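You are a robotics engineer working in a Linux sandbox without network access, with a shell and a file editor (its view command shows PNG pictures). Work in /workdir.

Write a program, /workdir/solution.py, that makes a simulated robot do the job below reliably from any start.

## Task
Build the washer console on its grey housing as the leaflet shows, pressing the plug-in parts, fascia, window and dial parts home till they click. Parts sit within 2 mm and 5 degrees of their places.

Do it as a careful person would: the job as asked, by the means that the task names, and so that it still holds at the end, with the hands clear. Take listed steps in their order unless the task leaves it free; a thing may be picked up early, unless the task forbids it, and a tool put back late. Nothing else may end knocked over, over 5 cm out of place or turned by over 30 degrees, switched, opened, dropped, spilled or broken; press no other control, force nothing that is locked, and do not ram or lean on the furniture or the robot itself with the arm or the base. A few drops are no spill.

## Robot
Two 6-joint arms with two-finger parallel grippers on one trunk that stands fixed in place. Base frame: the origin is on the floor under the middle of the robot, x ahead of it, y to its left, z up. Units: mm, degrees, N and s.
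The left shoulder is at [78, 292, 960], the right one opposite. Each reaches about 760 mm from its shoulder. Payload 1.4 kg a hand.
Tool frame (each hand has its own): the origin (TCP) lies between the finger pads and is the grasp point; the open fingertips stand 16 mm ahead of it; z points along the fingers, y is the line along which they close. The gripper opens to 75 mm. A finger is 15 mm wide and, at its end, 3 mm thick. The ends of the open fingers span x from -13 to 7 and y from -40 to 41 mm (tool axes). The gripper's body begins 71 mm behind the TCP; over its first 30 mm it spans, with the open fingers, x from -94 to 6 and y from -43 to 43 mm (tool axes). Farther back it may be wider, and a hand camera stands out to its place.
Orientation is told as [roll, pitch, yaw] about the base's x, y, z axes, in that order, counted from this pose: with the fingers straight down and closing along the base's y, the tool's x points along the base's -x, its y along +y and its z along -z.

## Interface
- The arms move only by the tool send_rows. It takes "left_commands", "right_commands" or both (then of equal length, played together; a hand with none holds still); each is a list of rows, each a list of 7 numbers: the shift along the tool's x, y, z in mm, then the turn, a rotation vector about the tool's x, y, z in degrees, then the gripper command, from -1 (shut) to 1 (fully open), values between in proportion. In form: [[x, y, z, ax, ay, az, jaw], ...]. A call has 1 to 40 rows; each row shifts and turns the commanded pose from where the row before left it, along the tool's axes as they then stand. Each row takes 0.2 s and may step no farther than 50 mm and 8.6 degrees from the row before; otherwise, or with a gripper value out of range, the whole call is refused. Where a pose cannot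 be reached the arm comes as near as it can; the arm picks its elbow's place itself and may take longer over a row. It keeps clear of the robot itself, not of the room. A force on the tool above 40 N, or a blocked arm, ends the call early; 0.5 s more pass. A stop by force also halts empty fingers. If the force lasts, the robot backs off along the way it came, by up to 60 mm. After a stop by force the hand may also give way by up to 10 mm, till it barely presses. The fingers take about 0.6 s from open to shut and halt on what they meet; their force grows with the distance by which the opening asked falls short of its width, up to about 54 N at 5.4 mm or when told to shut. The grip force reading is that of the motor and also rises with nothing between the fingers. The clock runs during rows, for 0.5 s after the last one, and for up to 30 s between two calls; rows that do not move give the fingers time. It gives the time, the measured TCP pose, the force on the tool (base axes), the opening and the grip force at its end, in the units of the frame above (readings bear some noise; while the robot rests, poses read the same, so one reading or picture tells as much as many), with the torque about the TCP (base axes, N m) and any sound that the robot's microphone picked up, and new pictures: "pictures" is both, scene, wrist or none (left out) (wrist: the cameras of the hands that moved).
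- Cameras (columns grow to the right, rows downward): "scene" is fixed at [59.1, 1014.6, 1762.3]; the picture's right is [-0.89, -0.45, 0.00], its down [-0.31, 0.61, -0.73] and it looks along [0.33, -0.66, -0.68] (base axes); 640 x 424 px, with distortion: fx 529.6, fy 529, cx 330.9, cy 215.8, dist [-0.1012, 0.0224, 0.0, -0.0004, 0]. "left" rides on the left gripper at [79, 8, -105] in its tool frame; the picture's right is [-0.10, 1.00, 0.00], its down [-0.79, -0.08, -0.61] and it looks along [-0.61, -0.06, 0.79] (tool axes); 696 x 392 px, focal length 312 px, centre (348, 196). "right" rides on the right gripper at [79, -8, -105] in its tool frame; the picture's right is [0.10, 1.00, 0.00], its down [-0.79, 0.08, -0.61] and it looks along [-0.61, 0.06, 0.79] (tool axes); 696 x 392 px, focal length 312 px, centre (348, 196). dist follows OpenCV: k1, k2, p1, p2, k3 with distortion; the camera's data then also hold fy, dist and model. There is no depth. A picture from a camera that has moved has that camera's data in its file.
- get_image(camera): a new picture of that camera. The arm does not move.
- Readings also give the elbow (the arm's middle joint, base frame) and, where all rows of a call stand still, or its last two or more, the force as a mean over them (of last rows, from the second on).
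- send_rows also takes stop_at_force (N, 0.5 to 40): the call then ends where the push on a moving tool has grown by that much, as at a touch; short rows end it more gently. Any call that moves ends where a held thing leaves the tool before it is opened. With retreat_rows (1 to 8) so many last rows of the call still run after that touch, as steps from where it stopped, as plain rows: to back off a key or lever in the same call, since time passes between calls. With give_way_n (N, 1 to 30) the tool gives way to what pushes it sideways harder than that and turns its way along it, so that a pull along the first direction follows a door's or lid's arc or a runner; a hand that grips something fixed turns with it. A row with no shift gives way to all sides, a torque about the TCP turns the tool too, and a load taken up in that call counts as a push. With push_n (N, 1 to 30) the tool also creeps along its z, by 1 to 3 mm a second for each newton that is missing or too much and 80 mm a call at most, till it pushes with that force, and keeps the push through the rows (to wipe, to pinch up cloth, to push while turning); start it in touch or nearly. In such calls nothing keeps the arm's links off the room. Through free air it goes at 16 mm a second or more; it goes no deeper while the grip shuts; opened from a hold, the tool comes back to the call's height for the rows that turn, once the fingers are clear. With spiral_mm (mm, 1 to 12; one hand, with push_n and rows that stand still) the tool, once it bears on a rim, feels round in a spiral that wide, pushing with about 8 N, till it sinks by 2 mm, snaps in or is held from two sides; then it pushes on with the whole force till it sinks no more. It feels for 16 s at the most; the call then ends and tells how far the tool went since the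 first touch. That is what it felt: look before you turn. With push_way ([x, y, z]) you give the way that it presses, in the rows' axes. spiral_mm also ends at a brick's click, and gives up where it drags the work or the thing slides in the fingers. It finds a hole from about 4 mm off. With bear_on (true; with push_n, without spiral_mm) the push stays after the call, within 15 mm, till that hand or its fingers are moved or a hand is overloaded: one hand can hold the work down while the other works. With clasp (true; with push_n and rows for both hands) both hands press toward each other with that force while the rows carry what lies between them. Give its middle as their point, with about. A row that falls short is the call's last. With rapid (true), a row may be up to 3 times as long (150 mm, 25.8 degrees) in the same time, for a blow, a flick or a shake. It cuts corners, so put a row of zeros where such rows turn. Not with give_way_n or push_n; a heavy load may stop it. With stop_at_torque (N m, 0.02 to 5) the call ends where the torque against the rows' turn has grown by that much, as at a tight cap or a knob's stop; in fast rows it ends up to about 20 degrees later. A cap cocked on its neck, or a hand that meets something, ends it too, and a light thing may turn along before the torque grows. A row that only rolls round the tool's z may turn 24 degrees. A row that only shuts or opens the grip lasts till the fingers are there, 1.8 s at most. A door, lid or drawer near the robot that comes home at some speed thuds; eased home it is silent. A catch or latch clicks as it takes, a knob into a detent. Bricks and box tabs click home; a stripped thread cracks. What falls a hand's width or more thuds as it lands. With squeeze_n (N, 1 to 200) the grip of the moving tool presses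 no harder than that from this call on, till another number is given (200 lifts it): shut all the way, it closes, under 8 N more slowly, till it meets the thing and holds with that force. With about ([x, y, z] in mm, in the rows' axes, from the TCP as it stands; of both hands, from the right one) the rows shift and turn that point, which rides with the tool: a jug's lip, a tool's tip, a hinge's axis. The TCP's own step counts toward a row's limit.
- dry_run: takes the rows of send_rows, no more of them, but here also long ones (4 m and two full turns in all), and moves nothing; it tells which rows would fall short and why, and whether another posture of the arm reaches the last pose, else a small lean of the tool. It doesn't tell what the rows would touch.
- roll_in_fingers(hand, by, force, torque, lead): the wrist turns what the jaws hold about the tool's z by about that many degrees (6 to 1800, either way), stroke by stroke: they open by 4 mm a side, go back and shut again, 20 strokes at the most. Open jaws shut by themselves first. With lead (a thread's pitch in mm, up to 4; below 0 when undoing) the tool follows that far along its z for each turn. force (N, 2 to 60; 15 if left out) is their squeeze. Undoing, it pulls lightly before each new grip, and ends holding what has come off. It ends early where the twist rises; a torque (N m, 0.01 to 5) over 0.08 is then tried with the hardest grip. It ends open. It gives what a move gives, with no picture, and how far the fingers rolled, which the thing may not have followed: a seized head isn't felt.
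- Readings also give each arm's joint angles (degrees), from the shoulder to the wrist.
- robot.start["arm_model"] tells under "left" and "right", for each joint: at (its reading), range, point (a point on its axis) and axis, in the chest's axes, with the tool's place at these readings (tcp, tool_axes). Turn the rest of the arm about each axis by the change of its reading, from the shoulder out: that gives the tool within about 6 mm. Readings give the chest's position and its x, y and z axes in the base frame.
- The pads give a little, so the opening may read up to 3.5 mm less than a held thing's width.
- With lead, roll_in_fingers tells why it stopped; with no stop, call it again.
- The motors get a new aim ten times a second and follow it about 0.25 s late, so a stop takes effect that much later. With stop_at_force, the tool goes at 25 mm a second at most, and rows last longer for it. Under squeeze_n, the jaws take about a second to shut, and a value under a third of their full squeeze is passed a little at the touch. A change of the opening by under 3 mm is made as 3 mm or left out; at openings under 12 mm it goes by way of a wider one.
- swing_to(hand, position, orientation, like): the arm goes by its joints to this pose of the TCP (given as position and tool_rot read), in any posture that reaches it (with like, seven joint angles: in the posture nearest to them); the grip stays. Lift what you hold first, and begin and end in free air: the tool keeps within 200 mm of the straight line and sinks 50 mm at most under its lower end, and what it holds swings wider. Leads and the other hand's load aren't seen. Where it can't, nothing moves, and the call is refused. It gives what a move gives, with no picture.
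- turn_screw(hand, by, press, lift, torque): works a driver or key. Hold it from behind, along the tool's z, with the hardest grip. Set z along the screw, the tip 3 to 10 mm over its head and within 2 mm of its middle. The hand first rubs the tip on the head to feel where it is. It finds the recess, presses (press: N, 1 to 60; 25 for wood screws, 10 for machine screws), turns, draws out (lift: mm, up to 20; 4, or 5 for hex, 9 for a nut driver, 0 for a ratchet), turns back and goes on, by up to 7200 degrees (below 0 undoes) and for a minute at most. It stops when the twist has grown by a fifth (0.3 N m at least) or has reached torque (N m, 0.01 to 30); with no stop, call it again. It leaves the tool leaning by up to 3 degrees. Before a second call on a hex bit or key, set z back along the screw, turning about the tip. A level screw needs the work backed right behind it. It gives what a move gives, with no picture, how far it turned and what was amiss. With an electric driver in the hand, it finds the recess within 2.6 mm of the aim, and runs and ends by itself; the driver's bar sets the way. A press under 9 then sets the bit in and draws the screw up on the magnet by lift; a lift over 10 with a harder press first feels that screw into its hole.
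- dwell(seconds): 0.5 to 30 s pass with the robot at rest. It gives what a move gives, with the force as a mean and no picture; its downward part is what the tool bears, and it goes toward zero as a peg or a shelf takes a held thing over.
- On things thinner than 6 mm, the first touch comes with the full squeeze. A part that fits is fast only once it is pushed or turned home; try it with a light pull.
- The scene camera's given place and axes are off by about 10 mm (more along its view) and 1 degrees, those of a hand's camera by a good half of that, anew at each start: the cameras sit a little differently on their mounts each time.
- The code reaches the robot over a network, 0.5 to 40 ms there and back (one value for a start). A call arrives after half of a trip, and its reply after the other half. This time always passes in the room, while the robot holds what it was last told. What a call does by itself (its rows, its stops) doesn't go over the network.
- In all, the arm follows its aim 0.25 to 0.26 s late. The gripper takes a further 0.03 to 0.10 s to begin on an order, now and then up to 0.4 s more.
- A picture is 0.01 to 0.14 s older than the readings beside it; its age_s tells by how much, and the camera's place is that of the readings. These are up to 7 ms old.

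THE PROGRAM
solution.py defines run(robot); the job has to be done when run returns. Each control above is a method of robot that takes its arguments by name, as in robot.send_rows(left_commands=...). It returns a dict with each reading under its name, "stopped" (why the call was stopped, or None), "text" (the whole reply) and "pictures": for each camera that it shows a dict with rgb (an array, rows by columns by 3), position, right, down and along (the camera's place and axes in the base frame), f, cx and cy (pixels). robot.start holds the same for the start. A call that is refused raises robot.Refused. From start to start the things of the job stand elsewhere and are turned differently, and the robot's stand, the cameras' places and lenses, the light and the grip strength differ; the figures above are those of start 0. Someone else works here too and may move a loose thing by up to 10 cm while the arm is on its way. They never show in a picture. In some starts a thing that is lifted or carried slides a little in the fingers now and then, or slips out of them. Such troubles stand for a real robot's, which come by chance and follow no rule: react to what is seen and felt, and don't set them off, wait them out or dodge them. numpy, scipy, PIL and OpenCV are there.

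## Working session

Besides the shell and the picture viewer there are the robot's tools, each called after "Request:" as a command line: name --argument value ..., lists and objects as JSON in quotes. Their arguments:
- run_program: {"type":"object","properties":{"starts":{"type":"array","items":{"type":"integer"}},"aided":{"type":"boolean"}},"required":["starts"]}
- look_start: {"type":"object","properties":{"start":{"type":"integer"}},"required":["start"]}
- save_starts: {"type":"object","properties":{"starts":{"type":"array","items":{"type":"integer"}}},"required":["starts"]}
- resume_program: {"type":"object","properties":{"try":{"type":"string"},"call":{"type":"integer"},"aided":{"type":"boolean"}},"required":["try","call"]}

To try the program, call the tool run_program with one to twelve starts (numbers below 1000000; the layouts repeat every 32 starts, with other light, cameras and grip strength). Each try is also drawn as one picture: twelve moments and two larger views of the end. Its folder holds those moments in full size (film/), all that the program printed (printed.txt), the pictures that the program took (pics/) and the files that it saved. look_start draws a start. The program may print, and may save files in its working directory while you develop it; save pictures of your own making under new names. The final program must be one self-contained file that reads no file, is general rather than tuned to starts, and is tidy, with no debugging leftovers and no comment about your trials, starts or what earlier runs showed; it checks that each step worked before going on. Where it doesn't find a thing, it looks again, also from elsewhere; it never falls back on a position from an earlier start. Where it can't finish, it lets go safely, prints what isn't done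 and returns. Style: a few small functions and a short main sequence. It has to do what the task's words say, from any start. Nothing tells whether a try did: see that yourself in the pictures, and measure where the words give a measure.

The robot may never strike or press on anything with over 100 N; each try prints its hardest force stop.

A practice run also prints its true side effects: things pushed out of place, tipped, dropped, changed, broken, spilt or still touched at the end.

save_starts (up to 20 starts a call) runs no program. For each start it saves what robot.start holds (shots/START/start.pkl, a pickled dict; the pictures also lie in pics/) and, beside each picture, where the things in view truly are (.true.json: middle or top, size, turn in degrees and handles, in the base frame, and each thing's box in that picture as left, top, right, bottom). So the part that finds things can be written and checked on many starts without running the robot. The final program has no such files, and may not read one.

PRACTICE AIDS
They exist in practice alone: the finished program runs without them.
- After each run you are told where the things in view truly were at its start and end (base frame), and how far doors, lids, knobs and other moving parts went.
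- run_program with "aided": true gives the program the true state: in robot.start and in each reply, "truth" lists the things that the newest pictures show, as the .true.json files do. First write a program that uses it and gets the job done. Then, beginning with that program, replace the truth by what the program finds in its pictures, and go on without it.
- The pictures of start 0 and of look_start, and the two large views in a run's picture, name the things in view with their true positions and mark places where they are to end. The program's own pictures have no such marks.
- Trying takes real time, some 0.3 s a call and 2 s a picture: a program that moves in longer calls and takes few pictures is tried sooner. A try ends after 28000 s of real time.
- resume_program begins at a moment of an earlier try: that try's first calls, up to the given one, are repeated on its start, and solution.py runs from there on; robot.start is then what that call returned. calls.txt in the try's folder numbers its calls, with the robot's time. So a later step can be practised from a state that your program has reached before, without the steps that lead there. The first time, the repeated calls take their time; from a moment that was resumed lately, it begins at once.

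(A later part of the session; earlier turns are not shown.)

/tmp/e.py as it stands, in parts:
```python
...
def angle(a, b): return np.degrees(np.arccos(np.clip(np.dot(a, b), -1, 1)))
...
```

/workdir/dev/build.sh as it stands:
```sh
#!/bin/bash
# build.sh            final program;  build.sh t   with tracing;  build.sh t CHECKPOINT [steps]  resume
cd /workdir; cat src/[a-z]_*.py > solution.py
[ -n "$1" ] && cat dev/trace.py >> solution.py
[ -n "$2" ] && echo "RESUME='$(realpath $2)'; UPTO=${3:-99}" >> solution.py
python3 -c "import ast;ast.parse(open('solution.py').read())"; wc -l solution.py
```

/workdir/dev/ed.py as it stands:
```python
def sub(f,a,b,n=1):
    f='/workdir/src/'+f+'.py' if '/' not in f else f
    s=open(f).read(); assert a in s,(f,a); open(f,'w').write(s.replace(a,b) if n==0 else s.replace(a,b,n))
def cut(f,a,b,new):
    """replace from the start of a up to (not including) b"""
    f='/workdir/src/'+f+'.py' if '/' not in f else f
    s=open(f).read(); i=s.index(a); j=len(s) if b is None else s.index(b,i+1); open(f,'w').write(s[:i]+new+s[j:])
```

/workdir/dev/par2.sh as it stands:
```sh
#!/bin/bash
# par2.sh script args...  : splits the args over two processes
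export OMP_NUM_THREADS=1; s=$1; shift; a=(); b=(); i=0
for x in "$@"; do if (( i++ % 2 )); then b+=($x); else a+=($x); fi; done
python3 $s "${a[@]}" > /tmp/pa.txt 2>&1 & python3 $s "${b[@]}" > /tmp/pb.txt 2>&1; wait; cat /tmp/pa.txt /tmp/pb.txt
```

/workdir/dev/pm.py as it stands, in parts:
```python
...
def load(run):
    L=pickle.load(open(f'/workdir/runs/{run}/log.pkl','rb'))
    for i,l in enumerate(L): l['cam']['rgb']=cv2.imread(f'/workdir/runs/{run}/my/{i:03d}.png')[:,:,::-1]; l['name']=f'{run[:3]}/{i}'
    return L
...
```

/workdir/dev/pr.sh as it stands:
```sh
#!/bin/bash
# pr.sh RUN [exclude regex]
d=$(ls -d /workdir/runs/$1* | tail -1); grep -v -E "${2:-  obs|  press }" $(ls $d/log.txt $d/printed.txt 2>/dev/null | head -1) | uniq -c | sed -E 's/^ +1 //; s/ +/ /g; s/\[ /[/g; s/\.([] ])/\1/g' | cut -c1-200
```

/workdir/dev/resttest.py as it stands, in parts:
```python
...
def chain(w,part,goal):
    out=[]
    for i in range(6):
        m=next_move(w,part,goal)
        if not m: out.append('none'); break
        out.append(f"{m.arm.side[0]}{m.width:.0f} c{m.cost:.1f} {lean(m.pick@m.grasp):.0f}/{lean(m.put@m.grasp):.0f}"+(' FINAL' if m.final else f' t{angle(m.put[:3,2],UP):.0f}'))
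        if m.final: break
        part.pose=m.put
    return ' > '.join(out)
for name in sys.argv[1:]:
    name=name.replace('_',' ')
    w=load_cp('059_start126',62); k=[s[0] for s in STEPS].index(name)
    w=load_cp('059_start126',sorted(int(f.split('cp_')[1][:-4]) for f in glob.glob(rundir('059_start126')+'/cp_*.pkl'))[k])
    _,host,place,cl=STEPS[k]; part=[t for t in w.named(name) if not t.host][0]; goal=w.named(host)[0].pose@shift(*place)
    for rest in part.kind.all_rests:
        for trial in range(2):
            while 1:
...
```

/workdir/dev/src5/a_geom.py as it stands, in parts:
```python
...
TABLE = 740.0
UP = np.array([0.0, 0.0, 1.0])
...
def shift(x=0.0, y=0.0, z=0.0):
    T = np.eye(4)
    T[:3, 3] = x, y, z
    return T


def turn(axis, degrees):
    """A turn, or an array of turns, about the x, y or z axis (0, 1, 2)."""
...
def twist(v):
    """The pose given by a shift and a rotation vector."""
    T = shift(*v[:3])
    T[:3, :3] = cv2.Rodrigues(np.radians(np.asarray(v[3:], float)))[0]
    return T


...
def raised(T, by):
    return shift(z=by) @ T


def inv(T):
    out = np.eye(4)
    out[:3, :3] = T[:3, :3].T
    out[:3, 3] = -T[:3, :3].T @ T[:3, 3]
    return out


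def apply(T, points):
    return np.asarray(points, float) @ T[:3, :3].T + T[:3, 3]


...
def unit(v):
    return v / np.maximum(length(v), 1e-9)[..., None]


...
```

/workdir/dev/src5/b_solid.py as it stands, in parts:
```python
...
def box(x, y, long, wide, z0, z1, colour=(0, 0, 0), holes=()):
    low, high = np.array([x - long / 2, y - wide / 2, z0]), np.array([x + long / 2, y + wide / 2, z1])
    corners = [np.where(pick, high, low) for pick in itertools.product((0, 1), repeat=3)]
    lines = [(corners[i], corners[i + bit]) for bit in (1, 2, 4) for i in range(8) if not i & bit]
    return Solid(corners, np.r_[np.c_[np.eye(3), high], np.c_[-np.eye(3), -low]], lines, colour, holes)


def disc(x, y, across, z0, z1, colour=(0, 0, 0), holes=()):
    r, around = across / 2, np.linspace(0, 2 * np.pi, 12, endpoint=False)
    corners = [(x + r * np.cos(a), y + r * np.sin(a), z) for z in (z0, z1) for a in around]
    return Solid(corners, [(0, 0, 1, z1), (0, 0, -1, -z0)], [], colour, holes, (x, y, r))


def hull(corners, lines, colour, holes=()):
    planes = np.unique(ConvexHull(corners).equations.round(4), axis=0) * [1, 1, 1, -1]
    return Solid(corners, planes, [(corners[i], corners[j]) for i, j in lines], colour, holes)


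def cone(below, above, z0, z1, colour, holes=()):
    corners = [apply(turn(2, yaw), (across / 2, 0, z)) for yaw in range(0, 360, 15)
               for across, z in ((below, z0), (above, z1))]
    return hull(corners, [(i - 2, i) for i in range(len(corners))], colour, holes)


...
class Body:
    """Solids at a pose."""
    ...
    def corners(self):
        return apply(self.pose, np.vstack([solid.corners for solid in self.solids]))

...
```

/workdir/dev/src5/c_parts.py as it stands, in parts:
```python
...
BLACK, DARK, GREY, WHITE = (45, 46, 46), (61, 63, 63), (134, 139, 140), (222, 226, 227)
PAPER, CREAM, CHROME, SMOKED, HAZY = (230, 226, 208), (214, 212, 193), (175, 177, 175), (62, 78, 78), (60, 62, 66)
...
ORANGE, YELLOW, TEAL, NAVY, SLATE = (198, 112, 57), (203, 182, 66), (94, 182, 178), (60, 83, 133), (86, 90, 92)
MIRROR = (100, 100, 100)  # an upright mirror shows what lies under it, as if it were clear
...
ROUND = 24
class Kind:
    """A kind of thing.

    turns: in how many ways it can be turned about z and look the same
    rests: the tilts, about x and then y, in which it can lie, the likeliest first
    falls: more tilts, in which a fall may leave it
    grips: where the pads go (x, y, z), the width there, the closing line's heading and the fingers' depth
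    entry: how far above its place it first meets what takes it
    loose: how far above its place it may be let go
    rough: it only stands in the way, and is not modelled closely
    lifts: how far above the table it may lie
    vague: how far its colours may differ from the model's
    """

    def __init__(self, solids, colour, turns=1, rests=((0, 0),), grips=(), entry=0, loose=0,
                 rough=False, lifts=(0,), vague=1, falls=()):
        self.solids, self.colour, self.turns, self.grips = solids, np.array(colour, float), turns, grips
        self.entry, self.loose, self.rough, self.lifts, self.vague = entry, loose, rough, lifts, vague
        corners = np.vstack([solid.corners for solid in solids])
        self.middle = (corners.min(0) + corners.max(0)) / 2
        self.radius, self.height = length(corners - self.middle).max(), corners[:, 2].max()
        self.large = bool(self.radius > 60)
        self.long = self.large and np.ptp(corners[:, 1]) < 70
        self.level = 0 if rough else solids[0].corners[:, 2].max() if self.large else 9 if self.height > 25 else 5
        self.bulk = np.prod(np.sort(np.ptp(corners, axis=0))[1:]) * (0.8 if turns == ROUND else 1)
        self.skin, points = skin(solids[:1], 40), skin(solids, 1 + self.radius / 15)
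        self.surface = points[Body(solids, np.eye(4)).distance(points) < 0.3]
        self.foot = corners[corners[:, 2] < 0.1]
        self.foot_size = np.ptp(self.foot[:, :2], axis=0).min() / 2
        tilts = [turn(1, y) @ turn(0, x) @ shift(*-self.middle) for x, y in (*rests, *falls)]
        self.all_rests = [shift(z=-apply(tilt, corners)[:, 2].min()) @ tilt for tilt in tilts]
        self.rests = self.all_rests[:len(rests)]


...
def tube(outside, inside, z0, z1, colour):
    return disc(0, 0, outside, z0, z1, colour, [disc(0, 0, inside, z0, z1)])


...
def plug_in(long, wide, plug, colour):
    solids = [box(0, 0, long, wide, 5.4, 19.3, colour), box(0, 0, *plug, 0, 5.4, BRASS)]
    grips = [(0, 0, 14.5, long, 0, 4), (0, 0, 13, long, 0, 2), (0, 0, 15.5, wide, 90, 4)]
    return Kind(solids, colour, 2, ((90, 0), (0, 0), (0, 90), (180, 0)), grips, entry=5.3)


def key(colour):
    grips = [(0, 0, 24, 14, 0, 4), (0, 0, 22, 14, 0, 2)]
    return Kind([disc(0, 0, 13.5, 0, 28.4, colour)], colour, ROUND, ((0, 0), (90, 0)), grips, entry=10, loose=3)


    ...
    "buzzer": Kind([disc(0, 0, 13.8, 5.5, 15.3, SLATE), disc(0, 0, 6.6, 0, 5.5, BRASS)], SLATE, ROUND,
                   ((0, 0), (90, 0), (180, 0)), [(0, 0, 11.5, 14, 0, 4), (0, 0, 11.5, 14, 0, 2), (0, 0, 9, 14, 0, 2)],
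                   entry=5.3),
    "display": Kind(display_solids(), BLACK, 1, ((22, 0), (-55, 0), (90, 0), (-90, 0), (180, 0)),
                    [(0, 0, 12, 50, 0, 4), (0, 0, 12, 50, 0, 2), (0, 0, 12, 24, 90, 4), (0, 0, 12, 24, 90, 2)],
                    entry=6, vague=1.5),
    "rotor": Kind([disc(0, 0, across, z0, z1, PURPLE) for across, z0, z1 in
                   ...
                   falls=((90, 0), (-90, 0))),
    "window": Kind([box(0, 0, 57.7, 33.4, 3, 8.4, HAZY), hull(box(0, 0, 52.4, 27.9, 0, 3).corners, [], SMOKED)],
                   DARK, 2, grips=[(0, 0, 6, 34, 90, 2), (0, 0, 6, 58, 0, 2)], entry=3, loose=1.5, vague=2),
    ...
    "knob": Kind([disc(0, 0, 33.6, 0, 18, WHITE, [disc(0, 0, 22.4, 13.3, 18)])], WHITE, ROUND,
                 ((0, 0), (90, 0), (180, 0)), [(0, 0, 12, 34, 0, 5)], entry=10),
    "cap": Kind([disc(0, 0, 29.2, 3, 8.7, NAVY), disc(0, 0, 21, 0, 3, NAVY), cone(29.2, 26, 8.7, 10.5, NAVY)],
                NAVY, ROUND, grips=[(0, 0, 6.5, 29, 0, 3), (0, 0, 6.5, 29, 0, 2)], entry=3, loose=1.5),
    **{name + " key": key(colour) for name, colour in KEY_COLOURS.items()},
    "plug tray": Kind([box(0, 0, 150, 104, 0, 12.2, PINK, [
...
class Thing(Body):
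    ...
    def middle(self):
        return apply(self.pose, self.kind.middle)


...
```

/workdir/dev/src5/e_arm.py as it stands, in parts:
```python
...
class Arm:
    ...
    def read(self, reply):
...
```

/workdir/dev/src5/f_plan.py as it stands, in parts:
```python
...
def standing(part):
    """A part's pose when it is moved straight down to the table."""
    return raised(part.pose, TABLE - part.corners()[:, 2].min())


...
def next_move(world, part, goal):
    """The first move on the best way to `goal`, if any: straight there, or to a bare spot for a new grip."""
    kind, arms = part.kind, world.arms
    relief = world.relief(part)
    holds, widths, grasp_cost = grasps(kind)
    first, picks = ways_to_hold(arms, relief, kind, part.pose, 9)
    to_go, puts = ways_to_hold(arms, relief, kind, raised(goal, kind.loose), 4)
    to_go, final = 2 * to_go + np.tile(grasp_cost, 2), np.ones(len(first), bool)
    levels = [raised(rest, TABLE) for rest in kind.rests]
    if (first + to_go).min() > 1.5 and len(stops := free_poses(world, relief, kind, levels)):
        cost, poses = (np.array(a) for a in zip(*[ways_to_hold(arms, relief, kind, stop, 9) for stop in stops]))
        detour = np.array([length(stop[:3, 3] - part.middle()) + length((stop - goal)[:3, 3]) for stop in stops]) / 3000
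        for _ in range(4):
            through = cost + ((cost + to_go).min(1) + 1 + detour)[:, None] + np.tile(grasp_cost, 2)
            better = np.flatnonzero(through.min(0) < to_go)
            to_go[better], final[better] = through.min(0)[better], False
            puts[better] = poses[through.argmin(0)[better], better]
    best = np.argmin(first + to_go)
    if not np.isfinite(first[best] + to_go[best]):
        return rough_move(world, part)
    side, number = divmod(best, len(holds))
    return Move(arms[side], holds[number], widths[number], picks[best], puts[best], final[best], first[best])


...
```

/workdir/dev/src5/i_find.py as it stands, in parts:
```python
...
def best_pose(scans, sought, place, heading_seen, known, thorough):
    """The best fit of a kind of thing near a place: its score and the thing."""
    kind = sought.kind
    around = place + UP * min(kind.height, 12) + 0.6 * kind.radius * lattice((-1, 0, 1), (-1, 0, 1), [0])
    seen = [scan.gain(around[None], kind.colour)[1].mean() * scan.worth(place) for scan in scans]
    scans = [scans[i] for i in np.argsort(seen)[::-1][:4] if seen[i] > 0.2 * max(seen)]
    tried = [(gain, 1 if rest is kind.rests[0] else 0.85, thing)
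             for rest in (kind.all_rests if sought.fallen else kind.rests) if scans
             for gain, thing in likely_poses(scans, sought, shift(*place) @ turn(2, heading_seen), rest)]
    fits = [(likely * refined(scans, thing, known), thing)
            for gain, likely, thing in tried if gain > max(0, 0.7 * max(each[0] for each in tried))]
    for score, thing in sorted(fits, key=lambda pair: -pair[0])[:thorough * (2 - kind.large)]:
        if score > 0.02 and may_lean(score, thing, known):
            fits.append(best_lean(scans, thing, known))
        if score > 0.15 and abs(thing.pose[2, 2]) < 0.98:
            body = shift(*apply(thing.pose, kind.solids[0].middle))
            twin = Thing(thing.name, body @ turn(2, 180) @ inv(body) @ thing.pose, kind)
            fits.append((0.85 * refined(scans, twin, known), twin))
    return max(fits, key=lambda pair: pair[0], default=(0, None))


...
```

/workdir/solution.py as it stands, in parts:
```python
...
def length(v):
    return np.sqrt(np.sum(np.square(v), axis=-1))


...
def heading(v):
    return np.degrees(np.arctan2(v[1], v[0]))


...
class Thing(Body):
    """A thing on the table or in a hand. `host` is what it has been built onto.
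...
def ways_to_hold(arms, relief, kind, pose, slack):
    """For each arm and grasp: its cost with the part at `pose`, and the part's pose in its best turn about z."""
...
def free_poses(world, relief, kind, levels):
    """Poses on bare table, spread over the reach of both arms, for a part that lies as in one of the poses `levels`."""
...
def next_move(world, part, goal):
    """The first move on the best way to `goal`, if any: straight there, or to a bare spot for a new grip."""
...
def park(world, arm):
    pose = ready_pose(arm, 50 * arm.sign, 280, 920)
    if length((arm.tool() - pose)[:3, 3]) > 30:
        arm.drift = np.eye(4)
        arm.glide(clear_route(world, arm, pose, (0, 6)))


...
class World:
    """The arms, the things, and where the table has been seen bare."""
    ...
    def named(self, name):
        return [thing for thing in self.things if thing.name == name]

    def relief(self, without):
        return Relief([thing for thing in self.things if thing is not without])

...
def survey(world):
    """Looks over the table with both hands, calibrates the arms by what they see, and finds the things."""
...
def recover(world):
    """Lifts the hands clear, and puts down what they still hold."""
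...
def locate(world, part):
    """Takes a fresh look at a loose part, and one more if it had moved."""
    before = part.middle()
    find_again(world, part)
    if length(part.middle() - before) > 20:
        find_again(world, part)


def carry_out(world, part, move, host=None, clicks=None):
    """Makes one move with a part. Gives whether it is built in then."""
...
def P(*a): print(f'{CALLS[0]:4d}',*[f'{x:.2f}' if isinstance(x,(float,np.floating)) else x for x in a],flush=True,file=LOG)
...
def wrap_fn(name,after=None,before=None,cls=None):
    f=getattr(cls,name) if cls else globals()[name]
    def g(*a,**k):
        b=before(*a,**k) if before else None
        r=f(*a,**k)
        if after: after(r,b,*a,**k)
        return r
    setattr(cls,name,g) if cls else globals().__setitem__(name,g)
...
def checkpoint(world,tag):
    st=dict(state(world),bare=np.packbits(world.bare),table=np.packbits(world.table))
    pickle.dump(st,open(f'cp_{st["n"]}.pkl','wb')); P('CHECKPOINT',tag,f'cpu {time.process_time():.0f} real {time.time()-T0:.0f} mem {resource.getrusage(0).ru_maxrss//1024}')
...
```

```bash
cd /workdir; cat dev/ed.py; python3 - <<'E'
exec(open('/workdir/dev/ed.py').read())
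f='src/c_parts.py'
sub(f,'''    falls: more tilts, in which a fall may leave it
''','''    falls: more tilts, in which a fall may leave it
    tips: tilts in which it may be let go, to topple a step nearer to upright
''')
sub(f,"lifts=(0,), vague=1, falls=()):","lifts=(0,), vague=1, falls=(), tips=()):")
sub(f,'''        tilts = [turn(1, y) @ turn(0, x) @ shift(*-self.middle) for x, y in (*rests, *falls)]
        self.all_rests = [shift(z=-apply(tilt, corners)[:, 2].min()) @ tilt for tilt in tilts]
        self.rests = self.all_rests[:len(rests)]
''','''        self.rests, self.falls, self.tips = ([self.tilted(x, y) for x, y in tilts] for tilts in (rests, falls, tips))

    def tilted(self, x, y):
        """Its pose on level ground at the origin."""
        pose = turn(1, y) @ turn(0, x) @ shift(*-self.middle)
        return raised(pose, -Body(self.solids, pose).corners()[:, 2].min())
''')
sub(f,"((90, 0), (0, 0), (0, 90), (180, 0)), grips, entry=5.3)","((90, 0), (0, 0), (0, 90), (180, 0)), grips, entry=5.3, tips=((112, 0),))")
sub(f,'''(0, 0, 9, 14, 0, 2)],
                   entry=5.3),''','''(0, 0, 9, 14, 0, 2)],
                   entry=5.3, tips=((108, 0),)),''')
sub(f,"entry=6, vague=1.5),","entry=6, vague=1.5, tips=((100, 0), (-100, 0))),")
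sub(f,"[(0, 0, 12, 34, 0, 5)], entry=10),","[(0, 0, 12, 34, 0, 5)], entry=10, tips=((102, 0),)),")
sub('src/i_find.py',"for rest in (kind.all_rests if sought.fallen else kind.rests) if scans","for rest in kind.rests + kind.falls * sought.fallen if scans")
sub('src/f_plan.py',"    levels = [raised(rest, TABLE) for rest in kind.rests]\n","    levels = [raised(rest, TABLE) for rest in kind.rests + kind.tips * bool(part.pose[2, 2] < 0.5)]\n")
sub('dev/resttest.py',"part.kind.all_rests:","(part.kind.rests+part.kind.falls)[-int(os.environ.get('N',0)):]:")
sub('dev/resttest.py',"range(2)","range(4)")
sub('dev/resttest.py',"        part.pose=m.put\n","""        part.pose=m.put
        for t in part.kind.tips:
            if abs(t[2,2]-m.put[2,2])<.01 and t[2,2]!=0:
                c=shift(*part.middle()); ax=unit(np.cross(m.put[:3,2],UP)); a=angle(m.put[:3,2],UP); part.pose=c@twist(np.r_[0,0,0,ax*(a-(90 if a>85 else 0))])@inv(c)@m.put; part.pose=standing(part)
""")
E
time N=1 dev/par2.sh dev/resttest.py relay capacitor buzzer display knob
```

```text
def sub(f,a,b,n=1):
    f='/workdir/src/'+f+'.py' if '/' not in f else f
    s=open(f).read(); assert a in s,(f,a); open(f,'w').write(s.replace(a,b) if n==0 else s.replace(a,b,n))
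def cut(f,a,b,new):
    """replace from the start of a up to (not including) b"""
    f='/workdir/src/'+f+'.py' if '/' not in f else f
    s=open(f).read(); i=s.index(a); j=len(s) if b is None else s.index(b,i+1); open(f,'w').write(s[:i]+new+s[j:])
relay tilt 180 [399. 432. 750.] : l19 c0.3 40/28 t112 > l19 c0.0 0/0 t90 > l19 c0.5 35/55 FINAL
relay tilt 180 [ 543. -181.  750.] : r19 c0.3 40/28 t112 > r19 c0.0 0/0 t90 > r19 c0.5 35/55 FINAL
relay tilt 180 [339. 277. 750.] : l19 c0.2 20/48 t112 > l19 c0.0 0/0 t90 > l19 c0.5 35/55 FINAL
relay tilt 180 [ 400. -369.  750.] : r19 c0.2 20/48 t112 > r19 c0.0 0/0 t90 > r19 c0.5 35/55 FINAL
buzzer tilt 180 [243.  27. 748.] : l14 c0.2 25/47 t108 > r14 c0.0 0/0 t90 > r14 c0.5 35/55 FINAL
buzzer tilt 180 [251. 136. 748.] : l14 c0.4 45/27 t108 > l14 c0.1 0/0 t90 > l14 c0.5 35/55 FINAL
buzzer tilt 180 [279. 307. 748.] : l14 c0.3 30/42 t108 > l14 c0.1 0/0 t90 > l14 c0.5 35/55 FINAL
buzzer tilt 180 [ 293. -402.  748.] : r14 c0.2 25/47 t108 > r14 c0.0 0/0 t90 > r14 c0.5 35/55 FINAL
knob tilt 180 [514. 361. 749.] : l34 c3.9 25/53 t102 > r34 c0.3 50/40 FINAL
knob tilt 180 [ 320. -473.  749.] : r34 c3.8 25/53 t102 > l34 c0.4 50/40 FINAL
knob tilt 180 [ 548. -335.  749.] : r34 c3.9 25/53 t102 > l34 c0.4 50/40 FINAL
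knob tilt 180 [525. -74. 749.] : r34 c3.9 25/53 t102 > l34 c0.4 50/40 FINAL
capacitor tilt 180 [399. 432. 750.] : l18 c0.3 40/28 t112 > l18 c0.0 0/0 t90 > l18 c0.7 35/55 FINAL
capacitor tilt 180 [ 543. -181.  750.] : r18 c0.4 45/23 t112 > r18 c0.1 0/0 t90 > r18 c0.7 35/55 FINAL
capacitor tilt 180 [339. 277. 750.] : l18 c0.2 20/48 t112 > l18 c0.0 0/0 t90 > l18 c0.7 35/55 FINAL
capacitor tilt 180 [ 400. -369.  750.] : r18 c0.4 40/28 t112 > r18 c0.0 0/0 t90 > r18 c0.7 35/55 FINAL
display tilt 180 [243.  27. 748.] : l24 c0.2 10/10 t180 > l50 c2.6 25/55 t100 > r50 c0.3 40/28 t22 > r24 c0.6 22/0 FINAL
display tilt 180 [279. 307. 748.] : l50 c2.7 25/55 t100 > l50 c0.0 10/25 t55 > l50 c0.0 0/55 FINAL
display tilt 180 [ 293. -402.  748.] : r50 c3.0 25/55 t100 > r50 c0.0 10/25 t55 > r50 c0.0 0/55 FINAL
display tilt 180 [ 320. -473.  748.] : r50 c2.7 25/55 t100 > r50 c0.5 35/55 FINAL
real	2m43.303s
user	4m47.134s
sys	0m3.279s
```

```bash
cd /workdir; python3 - <<'E'
exec(open('/workdir/dev/ed.py').read())
f='src/c_parts.py'
sub(f,'''def key(colour):''','''def lid(solids, colour, turns, grips, vague=1):
    """A flat part with a short spigot under it."""
    return Kind(solids, colour, turns, grips=grips, entry=3, loose=1.5, vague=vague,
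                falls=((180, 0), (90, 0)), tips=((90, 0), (55, 0)))


def key(colour):''')
cut(f,'''    "window": Kind(''','''    **{name + " key"''','''    "window": lid([box(0, 0, 57.7, 33.4, 3, 8.4, HAZY), hull(box(0, 0, 52.4, 27.9, 0, 3).corners, [], SMOKED)],
                  DARK, 2, [(0, 0, 6, 34, 90, 2), (0, 0, 6, 58, 0, 2), (0, 0, 3.7, 58, 0, 1.5)], vague=2),
    "bezel": lid([tube(44.6, 24.4, 3, 8.4, MIRROR), tube(30, 24.4, 0, 3, MIRROR),
                  cone(44.8, 41.3, 8.4, 10.6, CHROME, [disc(0, 0, 24.4, -50, 10.6)])],
                 CHROME, ROUND, [(0, 0, 6.5, 45, 0, 3), (0, 0, 6.5, 45, 0, 2), (0, 0, 4.5, 45, 0, 1.9)], vague=1.3),
    "knob": Kind([disc(0, 0, 33.6, 0, 18, WHITE, [disc(0, 0, 22.4, 13.3, 18)])], WHITE, ROUND,
                 ((0, 0), (90, 0), (180, 0)), [(0, 0, 12, 34, 0, 5), (0, 0, 8, 34, 0, 3)], entry=10, tips=((102, 0),)),
    "cap": lid([disc(0, 0, 29.2, 3, 8.7, NAVY), disc(0, 0, 21, 0, 3, NAVY), cone(29.2, 26, 8.7, 10.5, NAVY)],
               NAVY, ROUND, [(0, 0, 6.5, 29, 0, 3), (0, 0, 6.5, 29, 0, 2), (0, 0, 4.5, 29, 0, 1.9)]),
''')
sub(f,'''(0, 0, 12, 24, 90, 4), (0, 0, 12, 24, 90, 2)],
                    entry=6,''','''(0, 0, 12, 24, 90, 4), (0, 0, 12, 24, 90, 2),
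                     (0, 0, 9, 50, 0, 1.9)], entry=6,''')
E
time N=2 dev/par2.sh dev/resttest.py window bezel cap display knob
```

```text
window tilt 180 [ 543. -181.  744.] : r58 c2.5 50/40 t90 > r58 c0.1 15/20 t55 > r34 c0.0 5/5 FINAL
window tilt 180 [503. -87. 744.] : r58 c0.8 35/55 t90 > r58 c0.0 10/25 t55 > r34 c0.0 0/0 FINAL
window tilt 180 [239. 243. 744.] : r58 c2.6 50/40 t90 > r58 c0.1 20/15 t55 > r34 c0.0 0/0 FINAL
window tilt 180 [547. 216. 744.] : l58 c2.5 50/40 t90 > l58 c0.1 20/15 t55 > l34 c0.1 10/10 FINAL
window tilt 90 [ 400. -369.  757.] : r58 c0.1 20/15 t55 > r34 c0.0 5/5 FINAL
window tilt 90 [243.  27. 757.] : l58 c0.2 30/5 t55 > l34 c0.1 10/10 FINAL
window tilt 90 [251. 136. 757.] : l58 c0.2 5/30 t55 > l58 c0.2 10/10 FINAL
window tilt 90 [279. 307. 757.] : l58 c0.1 5/30 t55 > l58 c0.2 10/10 FINAL
cap tilt 180 [ 490. -296.  745.] : r29 c0.6 50/40 t90 > r29 c0.1 20/15 t55 > r29 c0.0 0/0 FINAL
cap tilt 180 [ 293. -402.  745.] : r29 c0.6 35/55 t90 > r29 c0.1 20/15 t55 > r29 c0.0 0/0 FINAL
cap tilt 180 [514. 361. 745.] : l29 c0.6 35/55 t90 > l29 c0.1 15/20 t55 > l29 c0.1 20/20 FINAL
cap tilt 180 [ 320. -473.  745.] : r29 c0.6 50/40 t90 > r29 c0.1 15/20 t55 > r29 c0.0 0/0 FINAL
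cap tilt 90 [ 548. -335.  755.] : r29 c0.1 20/15 t55 > r29 c0.0 0/0 FINAL
cap tilt 90 [525. -74. 755.] : r29 c0.2 30/5 t55 > r29 c0.0 0/0 FINAL
cap tilt 90 [238. 167. 755.] : l29 c0.2 0/35 t55 > l29 c0.2 20/20 FINAL
cap tilt 90 [503. 370. 755.] : l29 c0.1 20/15 t55 > l29 c0.1 20/20 FINAL
knob tilt 90 [311. 258. 757.] : l34 c0.3 30/60 FINAL
knob tilt 90 [ 504. -420.  757.] : r34 c0.3 50/40 FINAL
knob tilt 90 [ 284. -120.  757.] : l34 c0.9 40/50 FINAL
knob tilt 90 [ 458. -309.  757.] : r34 c0.0 5/5 t90 > r34 c0.4 50/40 FINAL
knob tilt 180 [ 232. -228.  749.] : r34 c0.5 35/55 t90 > l34 c0.4 50/40 FINAL
knob tilt 180 [265. 128. 749.] : l34 c0.5 35/55 t90 > r34 c0.3 50/40 FINAL
knob tilt 180 [516. 127. 749.] : l34 c0.4 35/55 t90 > r34 c0.3 50/40 FINAL
knob tilt 180 [ 559. -247.  749.] : r34 c0.4 50/28 t102 > r34 c0.3 50/40 FINAL
bezel tilt 180 [399. 432. 745.] : l45 c0.6 50/40 t90 > l45 c0.0 15/20 t55 > l45 c0.1 20/20 FINAL
bezel tilt 180 [ 543. -181.  745.] : r45 c0.6 50/40 t90 > r45 c0.1 15/20 t55 > r45 c0.0 0/0 FINAL
bezel tilt 180 [503. -87. 745.] : r45 c0.6 50/40 t90 > r45 c0.1 15/20 t55 > r45 c0.0 0/0 FINAL
bezel tilt 180 [239. 243. 745.] : l45 c0.6 35/55 t90 > l45 c0.0 10/25 t55 > l45 c0.1 20/20 FINAL
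bezel tilt 90 [339. 277. 762.] : l45 c0.0 15/20 t55 > l45 c0.1 20/20 FINAL
bezel tilt 90 [547. 216. 762.] : l45 c0.1 20/15 t55 > l45 c0.1 20/20 FINAL
bezel tilt 90 [ 400. -369.  762.] : r45 c0.1 20/15 t55 > r45 c0.0 0/0 FINAL
bezel tilt 90 [243.  27. 762.] : l45 c0.2 30/5 t55 > l45 c0.1 20/20 FINAL
display tilt 90 [251. 136. 752.] : l50 c0.4 35/55 FINAL
display tilt 90 [279. 307. 752.] : l50 c0.0 15/20 t55 > l50 c0.0 0/55 FINAL
display tilt 90 [ 293. -402.  752.] : r50 c0.0 15/20 t55 > r50 c0.0 0/55 FINAL
display tilt 90 [ 320. -473.  752.] : r50 c0.0 10/25 t55 > r50 c0.0 0/55 FINAL
display tilt 180 [ 548. -335.  748.] : r50 c0.6 45/35 t100 > r50 c0.2 40/28 t22 > r24 c0.6 22/0 FINAL
display tilt 180 [238. 167. 748.] : l50 c0.5 35/55 t90 > l50 c0.3 35/55 FINAL
display tilt 180 [311. 258. 748.] : l50 c0.7 30/50 t100 > r50 c0.3 40/28 t22 > r24 c0.6 22/0 FINAL
display tilt 180 [ 504. -420.  748.] : r50 c0.5 50/30 t100 > r50 c0.2 40/28 t22 > r24 c0.6 22/0 FINAL
real	4m2.908s
user	5m59.337s
sys	0m3.801s
```

```bash
cd /workdir; cat > dev/fliptest.py <<'E'
# dev only: turns parts on their heads, then lets the normal code find and right them
ALIAS={'console housing':'housing','circuit board':'board','console fascia':'fascia','film capacitor':'capacitor','time display':'display','selector rotor':'rotor','display window':'window','dial bezel':'bezel','programme grip':'knob','centre cap':'cap','trim holder':'dial tray','parts holder':'plug tray'}
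def _truth(r,b,w,t):
    tr=[x for a in w.arms for x in (getattr(a,'seen',None) or []) if ALIAS.get(x['name'],x['name'].replace(' push',''))==t.name]
    if tr:
        x=min(tr,key=lambda x:length(t.middle()-x['centre'])); P('  truth',x['centre'],'yaw',x.get('yaw'),'tilt',x.get('tilt')); t.true_tilt=x.get('tilt')
wrap_fn('find_again',_truth,lambda w,t:[setattr(a,'seen',[]) for a in w.arms])
wrap_fn('look',lambda r,b,a,*x,**k:setattr(a,'seen',getattr(a,'seen',[])+(a.reply.get('truth') or [])),cls=Arm)
def bring(w,part,tilt,tries=6):
    kind=part.kind
    for _ in range(tries):
        try:
            locate(w,part); relief=w.relief(part)
            if tilt==0 and part.pose[2,2]>0.9: return True
            stops=free_poses(w,relief,kind,[raised(kind.tilted(tilt,0),TABLE)])
            stops=stops[np.argsort(length(stops[:,:3,3]-part.middle()))][:36]
            first=ways_to_hold(w.arms,relief,kind,part.pose,9)[0]
            c=np.array([ways_to_hold(w.arms,relief,kind,s,9)[0] for s in stops])
            goal=stops[np.argmin(np.minimum((c+first).min(1),50+c.min(1)))]
            m=next_move(w,part,raised(goal,-kind.loose))
            if not m: P('no move'); return False
            carry_out(w,part,m._replace(final=False))
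            if m.final and tilt: return True
        except Trouble: recover(w)
    return False
def _run(robot):
    w=World(robot); survey(w)
    odd=int(abs(robot.start['left_position'][0])*10)%2
    for name in ('cap','bezel','window')+(('capacitor','knob'),('buzzer','display'))[odd]:
        part=w.named(name)[0]; kind=part.kind; part.fallen=True
        try:
            P('=== FLIP',name); rests=kind.rests; kind.rests=rests+kind.tips[:1]*(kind.loose>0)
            ok=bring(w,part,140 if kind.loose else 165); kind.rests=rests
            part.pose=standing(Thing(name,shift(*part.middle())@turn(2,heading(part.pose[:3,0]))@shift(*-kind.middle)))
            checkpoint(w,'flipped '+name); P('=== RIGHT',name,ok); ok=bring(w,part,0,7); NOTES.append(f'{name} {ok} {getattr(part,"true_tilt",None)}')
        except Lost as e: P('LOST',e); NOTES.append(f'LOST {name}'); recover(w)
    for a in w.arms*2:
        with contextlib.suppress(Trouble): park(w,a)
E
dev/build.sh t; cat dev/fliptest.py >> solution.py; python3 - <<'E'
import pickle
for n in range(32): print(n,int(abs(pickle.load(open(f'/workdir/shots/{n}/start.pkl','rb'))['left_position'][0])*10)%2,end=' | ')
E
```

```text
2367 solution.py
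0 1 | 1 0 | 2 0 | 3 0 | 4 0 | 5 0 | 6 0 | 7 0 | 8 1 | 9 1 | 10 1 | 11 1 | 12 1 | 13 1 | 14 1 | 15 0 | 16 1 | 17 1 | 18 0 | 19 1 | 20 0 | 21 0 | 22 0 | 23 0 | 24 1 | 25 1 | 26 1 | 27 1 | 28 0 | 29 1 | 30 1 | 31 1 | 
```

Request:
run_program --starts '[9,15,18,19]' --aided true

```text
start 9: the program ran to its end; ended at 2069 s after 883 calls; force stops 0; side effects: none; picture: runs/060_start9/film.png
truly, at the start (base frame, mm): console housing middle [405.0, 34.0, 749.0], turned -92.0 degrees; circuit board middle [281.0, 87.0, 763.0], turned -94.0 degrees; key frame middle [576.0, 39.0, 746.0], turned -98.0 degrees; red push key middle [321.0, 265.0, 755.0], turned -90.0 degrees; blue push key middle [338.0, -29.0, 755.0], turned 63.0 degrees; grey push key middle [193.0, -111.0, 755.0], turned -97.0 degrees; grey push key middle [269.0, -118.0, 755.0], turned 60.0 degrees; grey push key middle [338.0, 78.0, 755.0], turned 53.0 degrees; green push key middle [220.0, 126.0, 755.0], turned -43.0 degrees; light ring middle [248.0, -206.0, 751.0], turned 77.0 degrees; console fascia middle [497.0, 63.0, 756.0], turned -86.0 degrees; relay middle [596.0, 208.0, 747.0], turned -78.0 degrees; film capacitor middle [204.0, 72.0, 745.0], turned -121.0 degrees; buzzer middle [662.0, 286.0, 748.0], turned 52.0 degrees; time display middle [230.0, 304.0, 746.0], turned 173.0 degrees; selector rotor middle [517.0, -151.0, 750.0], turned 137.0 degrees
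truly, at the end (base frame, mm): console housing middle [405.0, 34.0, 749.0], turned -92.0 degrees; circuit board middle [281.0, 87.0, 763.0], turned -94.0 degrees; key frame middle [576.0, 39.0, 746.0], turned -98.0 degrees; red push key middle [321.0, 265.0, 755.0], turned -90.0 degrees; blue push key middle [338.0, -29.0, 755.0], turned 63.0 degrees; grey push key middle [338.0, 78.0, 755.0], turned 53.0 degrees; light ring middle [248.0, -206.0, 751.0], turned 77.0 degrees; console fascia middle [497.0, 63.0, 756.0], turned -86.0 degrees; relay middle [596.0, 208.0, 747.0], turned -78.0 degrees; relay middle [207.0, 376.0, 747.0], turned 86.0 degrees; buzzer middle [498.0, 450.0, 748.0], turned 87.0 degrees; time display middle [436.0, 486.0, 746.0], turned -120.0 degrees; selector rotor middle [517.0, -151.0, 750.0], turned 137.0 degrees; display window middle [488.0, -449.0, 744.0], turned 90.0 degrees; dial bezel middle [348.0, -364.0, 745.0], turned -107.0 degrees; programme grip middle [562.0, -212.0, 749.0], turned 81.0 degrees
cpu 362 real 1119 mem 788; cap True None; bezel True None; window True None; buzzer True 0; display True 22

start 15: the program ran to its end; ended at 1848 s after 819 calls; force stops 0; side effects: none; picture: runs/060_start15/film.png
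truly, at the start (base frame, mm): console housing middle [417.0, -18.0, 749.0], turned -85.0 degrees; circuit board middle [324.0, 60.0, 762.0], turned -91.0 degrees; key frame middle [581.0, 253.0, 746.0], turned 92.0 degrees; red push key middle [231.0, 125.0, 755.0], turned -147.0 degrees; blue push key middle [257.0, -123.0, 755.0], turned -85.0 degrees; grey push key middle [209.0, 164.0, 755.0], turned 133.0 degrees; grey push key middle [208.0, -58.0, 755.0], turned 141.0 degrees; grey push key middle [241.0, -244.0, 755.0], turned -152.0 degrees; green push key middle [229.0, 199.0, 755.0], turned 174.0 degrees; light ring middle [329.0, -359.0, 751.0], turned -28.0 degrees; console fascia middle [510.0, -23.0, 756.0], turned -90.0 degrees; relay middle [519.0, 353.0, 747.0], turned 111.0 degrees; relay middle [218.0, 21.0, 747.0], turned 122.0 degrees; film capacitor middle [578.0, 147.0, 745.0], turned 178.0 degrees; buzzer middle [573.0, -124.0, 748.0], turned 138.0 degrees; time display middle [253.0, 329.0, 746.0], turned 96.0 degrees
truly, at the end (base frame, mm): 
cpu 297 real 996 mem 627; cap True None; bezel True None; window True None; capacitor True 0; knob True None

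start 18: the program ran to its end; ended at 2373 s after 1020 calls; force stops 0; side effects: none; picture: runs/060_start18/film.png
truly, at the start (base frame, mm): console housing middle [443.0, -132.0, 749.0], turned -89.0 degrees; circuit board middle [343.0, -163.0, 763.0], turned -95.0 degrees; key frame middle [417.0, 258.0, 746.0], turned -173.0 degrees; red push key middle [252.0, -121.0, 755.0], turned 161.0 degrees; blue push key middle [323.0, 149.0, 755.0], turned -154.0 degrees; grey push key middle [325.0, 35.0, 755.0], turned -174.0 degrees; grey push key middle [247.0, -290.0, 755.0], turned -3.0 degrees; grey push key middle [359.0, -345.0, 755.0], turned 21.0 degrees; green push key middle [612.0, -125.0, 755.0], turned -52.0 degrees; light ring middle [573.0, -382.0, 751.0], turned 84.0 degrees; console fascia middle [523.0, -133.0, 756.0], turned -90.0 degrees; relay middle [604.0, -14.0, 747.0], turned 50.0 degrees; relay middle [628.0, 121.0, 747.0], turned 74.0 degrees; film capacitor middle [700.0, 144.0, 745.0], turned -138.0 degrees; buzzer middle [364.0, 211.0, 748.0], turned 54.0 degrees; time display middle [534.0, 57.0, 746.0], turned 68.0 degrees
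truly, at the end (base frame, mm): console housing middle [443.0, -132.0, 749.0], turned -89.0 degrees; circuit board middle [343.0, -163.0, 763.0], turned -95.0 degrees; key frame middle [417.0, 258.0, 746.0], turned -173.0 degrees; red push key middle [252.0, -121.0, 755.0], turned 161.0 degrees; blue push key middle [323.0, 149.0, 755.0], turned -154.0 degrees; grey push key middle [325.0, 35.0, 755.0], turned -174.0 degrees; grey push key middle [359.0, -345.0, 755.0], turned 21.0 degrees; green push key middle [612.0, -125.0, 755.0], turned -52.0 degrees; light ring middle [573.0, -382.0, 751.0], turned 84.0 degrees; console fascia middle [523.0, -133.0, 756.0], turned -90.0 degrees; relay middle [604.0, -14.0, 747.0], turned 50.0 degrees; relay middle [628.0, 121.0, 747.0], turned 74.0 degrees; film capacitor middle [501.0, 336.0, 750.0], turned 60.0 degrees; time display middle [534.0, 57.0, 746.0], turned 68.0 degrees; display window middle [372.0, -532.0, 744.0], turned 120.0 degrees; dial bezel middle [330.0, -443.0, 745.0], turned 107.0 degrees
cpu 355 real 1192 mem 627; cap True None; bezel True None; window True None; capacitor True 0; 910 stopped in row 18 (right hand): the held thing left the tool; the commanded pose is now the measured one; 912 the knob has slipped out; knob True None

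start 19: the program ran to its end; ended at 2315 s after 975 calls; force stops 0; side effects: none; picture: runs/060_start19/film.png
truly, at the start (base frame, mm): console housing middle [449.0, -29.0, 749.0], turned -86.0 degrees; circuit board middle [365.0, -50.0, 763.0], turned -90.0 degrees; key frame middle [570.0, 266.0, 746.0], turned -99.0 degrees; red push key middle [272.0, 11.0, 755.0], turned -113.0 degrees; blue push key middle [337.0, 114.0, 755.0], turned 153.0 degrees; grey push key middle [377.0, 193.0, 755.0], turned -160.0 degrees; grey push key middle [318.0, -219.0, 755.0], turned -172.0 degrees; grey push key middle [321.0, -253.0, 755.0], turned -7.0 degrees; green push key middle [333.0, 202.0, 755.0], turned -113.0 degrees; light ring middle [370.0, -268.0, 751.0], turned 80.0 degrees; console fascia middle [558.0, -57.0, 756.0], turned -90.0 degrees; relay middle [560.0, 163.0, 747.0], turned 133.0 degrees; relay middle [296.0, -28.0, 747.0], turned -15.0 degrees; film capacitor middle [353.0, 254.0, 745.0], turned -35.0 degrees; buzzer middle [577.0, 116.0, 748.0], turned -89.0 degrees; time display middle [391.0, 359.0, 746.0], turned 28.0 degrees
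truly, at the end (base frame, mm): console housing middle [449.0, -29.0, 749.0], turned -86.0 degrees; key frame middle [570.0, 266.0, 746.0], turned -99.0 degrees; light ring middle [370.0, -268.0, 751.0], turned 80.0 degrees; console fascia middle [558.0, -57.0, 756.0], turned -90.0 degrees; buzzer middle [562.0, -484.0, 748.0], turned -93.0 degrees; time display middle [495.0, 451.0, 746.0], turned -90.0 degrees; selector rotor middle [316.0, -375.0, 750.0], turned -144.0 degrees; display window middle [361.0, -461.0, 744.0], turned -60.0 degrees; dial bezel middle [288.0, -321.0, 745.0], turned 174.0 degrees; programme grip middle [665.0, -230.0, 749.0], turned 79.0 degrees; centre cap middle [495.0, -461.0, 745.0], turned 48.0 degrees; trim holder middle [487.0, -313.0, 746.0], turned -81.0 degrees; red tape gun middle [429.0, 854.0, 769.0], turned 10.0 degrees
cpu 392 real 1208 mem 720; 222 the cap is not in the fingers; 240 the cap has moved; cap True None; bezel True None; window True None; buzzer True 0; display True 22
```

```bash
cd /workdir; for s in 9 15 18 19; do echo "##### $s"; dev/pr.sh 060_start$s | grep -E "===|found|truth|MOVE|TROUBLE|LOST|DRAG" | grep -v "clear way" | cut -c1-110 | awk '{$1=$1};1' | sed -E 's/ yaw -?[0-9]+//; s/MOVE [a-z]+ //'; done > /tmp/o.txt; head -175 /tmp/o.txt
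```

```text
##### 9
62 === FLIP cap
72 found cap [541 -314 745] tilt 1 moved 0.8 1 best 0.52
72 right w 29 cost 0.6 via [344 -343] tilt 90 leans 50 40
107 found cap [344 -347 755] tilt 90 moved 0.8 3 best 0.37
107 right w 29 cost 0.1 final leans 25 25
130 === RIGHT cap True
141 found cap [377 -443 745] tilt 0 moved 7.8 0 best 0.30
141 === FLIP bezel
151 found bezel [263 -323 745] tilt 1 moved 1.1 1 best 0.50
151 right w 45 cost 0.8 via [263 -445] tilt 90 leans 51 40
188 found bezel [264 -454 762] tilt 90 moved 5.4 1 best 0.27
188 right w 45 cost 0.1 final leans 30 20
212 === RIGHT bezel True
222 found bezel [349 -366 745] tilt 0 moved 9.7 0 best 0.45
222 === FLIP window
232 found window [450 -254 755] tilt 0 moved 2.5 1 best 0.50
232 right w 34 cost 0.1 via [440 -360] tilt 0 leans 0 0
267 found window [440 -360 744] tilt 0 moved 1.0 0 best 0.47
267 right w 58 cost 0.6 via [440 -344] tilt 90 leans 50 40
305 found window [440 -331 744] tilt 0 moved 21.2 91 best 0.35
316 found window [441 -330 744] tilt 0 moved 0.5 0 best 0.37
316 right w 58 cost 0.9 via [440 -332] tilt 90 leans 50 40
350 found window [441 -320 746] tilt 2 moved 19.8 92 best 0.37
350 right w 58 cost 0.7 via [334 -482] tilt 90 leans 48 40
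387 found window [340 -475 744] tilt 0 moved 18.9 90 best 0.37
387 right w 58 cost 0.6 via [502 -446] tilt 90 leans 35 55
424 found window [502 -451 757] tilt 90 moved 1.0 3 best 0.31
424 right w 58 cost 0.2 final leans 10 40
448 === RIGHT window True
468 found window [490 -451 744] tilt 0 moved 11.6 0 best 0.35
468 === FLIP buzzer
479 found buzzer [664 287 748] tilt 0 moved 1.5 0 best 0.40
479 truth [662.0, 286.0, 748.0].00 tilt 0
479 left w 14 cost 0.9 via [380 442] tilt 90 leans 55 35
512 found buzzer [381 450 747] tilt 90 moved 0.5 0 best 0.43
512 truth [379.0, 450.0, 747.0].00 tilt 90
512 left w 14 cost 0.4 final leans 45 30
536 === RIGHT buzzer True
556 found buzzer [499 452 748] tilt 180 moved 2.7 180 best 0.32
556 truth [498.0, 452.0, 748.0].00 tilt 180
556 left w 14 cost 0.2 via [376 444] tilt 108 leans 25 47
589 found buzzer [377 447 747] tilt 90 moved 5.2 18 best 0.35
589 truth [376.0, 445.0, 747.0].00 tilt 90
589 left w 14 cost 0.0 via [384 443] tilt 90 leans 0 0
621 found buzzer [380 449 747] tilt 90 moved 0.6 1 best 0.44
621 truth [378.0, 447.0, 747.0].00 tilt 90
621 left w 14 cost 0.5 final leans 35 55
659 found buzzer [500 451 748] tilt 0 moved 1.1 0 best 0.37
659 truth [498.0, 450.0, 748.0].00 tilt 0
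659 === FLIP display
669 found display [232 304 745] tilt 23 moved 1.3 0 best 0.63
669 truth [230.0, 304.0, 746.0].00 tilt 22
669 left w 50 cost 0.5 via [380 459] tilt 22 leans 28 27
705 found display [380 462 746] tilt 22 moved 0.5 0 best 0.67
705 truth [378.0, 462.0, 746.0].00 tilt 22
705 left w 50 cost 0.2 via [380 442] tilt 90 leans 38 30
741 found display [381 448 752] tilt 90 moved 2.0 0 best 0.40
741 truth [379.0, 448.0, 752.0].00 tilt 90
741 left w 50 cost 0.3 final leans 45 30
765 === RIGHT display True
775 found display [263 448 748] tilt 180 moved 3.8 180 best 0.34
775 truth [261.0, 448.0, 748.0].00 tilt 180
775 left w 50 cost 0.4 via [373 478] tilt 100 leans 30 50
810 found display [378 475 752] tilt 90 moved 2.4 10 best 0.51
810 truth [376.0, 474.0, 752.0].00 tilt 90
810 left w 50 cost 0.0 via [383 456] tilt 55 leans 15 20
847 found display [379 464 750] tilt 55 moved 1.0 1 best 0.49
847 truth [377.0, 463.0, 750.0].00 tilt 55
847 left w 50 cost 0.2 final leans 30 25
881 found display [438 486 746] tilt 22 moved 2.8 22 best 0.65
881 truth [436.0, 486.0, 746.0].00 tilt 22
##### 15
62 === FLIP cap
71 found cap [315 -146 745] tilt 1 moved 0.3 1 best 0.50
71 right w 29 cost 0.6 via [320 -233] tilt 90 leans 50 40
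106 found cap [319 -228 755] tilt 90 moved 1.3 0 best 0.41
106 right w 29 cost 0.2 final leans 35 15
130 === RIGHT cap True
139 found cap [323 -166 745] tilt 180 moved 4.9 180 best 0.38
139 right w 29 cost 0.7 via [320 -223] tilt 90 leans 50 40
174 found cap [323 -208 745] tilt 1 moved 21.9 89 best 0.48
184 found cap [322 -208 745] tilt 1 moved 0.5 1 best 0.54
184 === FLIP bezel
194 found bezel [234 -184 745] tilt 0 moved 1.4 0 best 0.53
194 right w 45 cost 0.7 via [323 -283] tilt 90 leans 35 55
231 found bezel [329 -261 745] tilt 0 moved 33.0 90 best 0.43
241 found bezel [328 -260 745] tilt 0 moved 1.2 0 best 0.52
241 right w 45 cost 0.6 via [320 -293] tilt 90 leans 50 40
275 found bezel [323 -288 762] tilt 90 moved 2.4 1 best 0.35
275 right w 45 cost 0.1 final leans 25 25
299 === RIGHT bezel True
310 found bezel [344 -158 745] tilt 0 moved 8.6 0 best 0.46
310 === FLIP window
320 found window [466 -329 755] tilt 1 moved 2.9 0 best 0.43
320 right w 34 cost 0.1 via [380 -462] tilt 0 leans 1 0
358 found window [380 -462 744] tilt 0 moved 0.2 0 best 0.49
358 right w 58 cost 0.6 via [382 -446] tilt 90 leans 50 40
393 found window [380 -451 757] tilt 90 moved 1.6 0 best 0.41
393 right w 58 cost 0.1 final leans 25 25
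420 === RIGHT window True
430 found window [500 -462 744] tilt 0 moved 3.1 0 best 0.37
430 === FLIP capacitor
441 found capacitor [579 149 745] tilt 90 moved 0.7 1 best 0.61
441 truth [578.0, 147.0, 745.0].00 tilt 90
441 left w 18 cost 6.0 via [313 256] tilt 90 leans 45 45
478 found capacitor [309 263 745] tilt 90 moved 1.2 0 best 0.63
478 truth [307.0, 261.0, 745.0].00 tilt 90
478 left w 18 cost 0.1 via [320 381] tilt 112 leans 5 17
513 found capacitor [319 374 745] tilt 90 moved 3.5 22 best 0.62
513 truth [318.0, 373.0, 745.0].00 tilt 90
513 left w 18 cost 0.3 final leans 30 45
536 === RIGHT capacitor True
546 found capacitor [378 448 750] tilt 180 moved 3.2 180 best 0.34
546 truth [378.0, 445.0, 750.0].00 tilt 180
546 left w 18 cost 0.3 via [320 381] tilt 112 leans 40 28
579 found capacitor [319 374 745] tilt 90 moved 3.7 22 best 0.60
579 truth [318.0, 373.0, 745.0].00 tilt 90
579 left w 18 cost 0.0 via [320 362] tilt 90 leans 0 0
616 found capacitor [320 372 745] tilt 90 moved 0.5 1 best 0.59
616 truth [319.0, 370.0, 745.0].00 tilt 90
616 left w 18 cost 0.7 final leans 35 55
654 found capacitor [527 301 750] tilt 1 moved 0.5 0 best 0.69
654 truth [525.0, 298.0, 750.0].00 tilt 0
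654 === FLIP knob
665 found knob [669 -375 749] tilt 1 moved 1.3 0 best 0.53
665 right w 34 cost 0.4 via [260 -441] tilt 90 leans 51 40
703 found knob [260 -451 757] tilt 90 moved 1.3 0 best 0.39
703 right w 34 cost 0.4 final leans 50 25
730 === RIGHT knob True
739 found knob [379 -453 749] tilt 180 moved 2.9 180 best 0.48
739 right w 34 cost 0.4 via [260 -321] tilt 90 leans 50 40
775 found knob [260 -312 757] tilt 90 moved 1.2 1 best 0.38
775 left w 34 cost 0.6 final leans 55 35
817 found knob [258 451 749] tilt 0 moved 1.9 1 best 0.53
##### 18
62 === FLIP cap
72 found cap [592 -526 745] tilt 1 moved 0.3 0 best 0.46
72 right w 29 cost 0.7 via [320 -409] tilt 90 leans 50 40
109 found cap [321 -395 745] tilt 0 moved 22.3 90 best 0.44
119 found cap [321 -394 745] tilt 0 moved 0.3 0 best 0.42
119 right w 29 cost 0.7 via [320 -409] tilt 90 leans 50 40
157 found cap [319 -415 755] tilt 90 moved 1.7 1 best 0.38
157 right w 29 cost 0.2 final leans 35 15
183 === RIGHT cap True
193 found cap [333 -408 745] tilt 180 moved 6.1 180 best 0.31
193 right w 29 cost 0.7 via [320 -341] tilt 90 leans 50 40
229 found cap [319 -335 755] tilt 89 moved 0.7 2 best 0.29
229 right w 29 cost 0.1 via [380 20] tilt 55 leans 14 20
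266 found cap [382 13 745] tilt 0 moved 14.1 55 best 0.41
266 === FLIP bezel
277 found bezel [321 -487 745] tilt 0 moved 3.6 0 best 0.53
277 right w 45 cost 0.7 via [347 -469] tilt 90 leans 50 40
314 found bezel [341 -474 762] tilt 90 moved 3.3 1 best 0.35
314 right w 45 cost 0.1 final leans 20 30
341 === RIGHT bezel True
352 found bezel [332 -443 745] tilt 0 moved 7.4 0 best 0.45
352 === FLIP window
362 found window [492 -417 755] tilt 3 moved 2.7 1 best 0.51
362 right w 58 cost 0.1 via [380 -522] tilt 0 leans 2 5
396 found window [379 -522 744] tilt 0 moved 0.8 0 best 0.45
396 right w 58 cost 0.6 via [288 -508] tilt 90 leans 50 40
435 found window [300 -502 744] tilt 0 moved 21.0 90 best 0.33
446 found window [300 -503 744] tilt 0 moved 0.8 0 best 0.49
446 right w 58 cost 0.6 via [298 -506] tilt 90 leans 50 40
486 found window [303 -496 744] tilt 0 moved 20.6 90 best 0.36
497 found window [303 -496 744] tilt 0 moved 0.3 0 best 0.49
497 right w 58 cost 0.6 via [288 -508] tilt 90 leans 35 55
533 found window [284 -508 757] tilt 90 moved 1.3 1 best 0.41
533 right w 58 cost 0.1 final leans 25 25
559 === RIGHT window True
570 found window [369 -511 744] tilt 180 moved 12.2 180 best 0.34
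570 right w 58 cost 3.5 via [388 -524] tilt 90 leans 35 55
606 found window [374 -533 744] tilt 0 moved 24.4 90 best 0.32
618 found window [374 -532 744] tilt 0 moved 0.8 0 best 0.41
```

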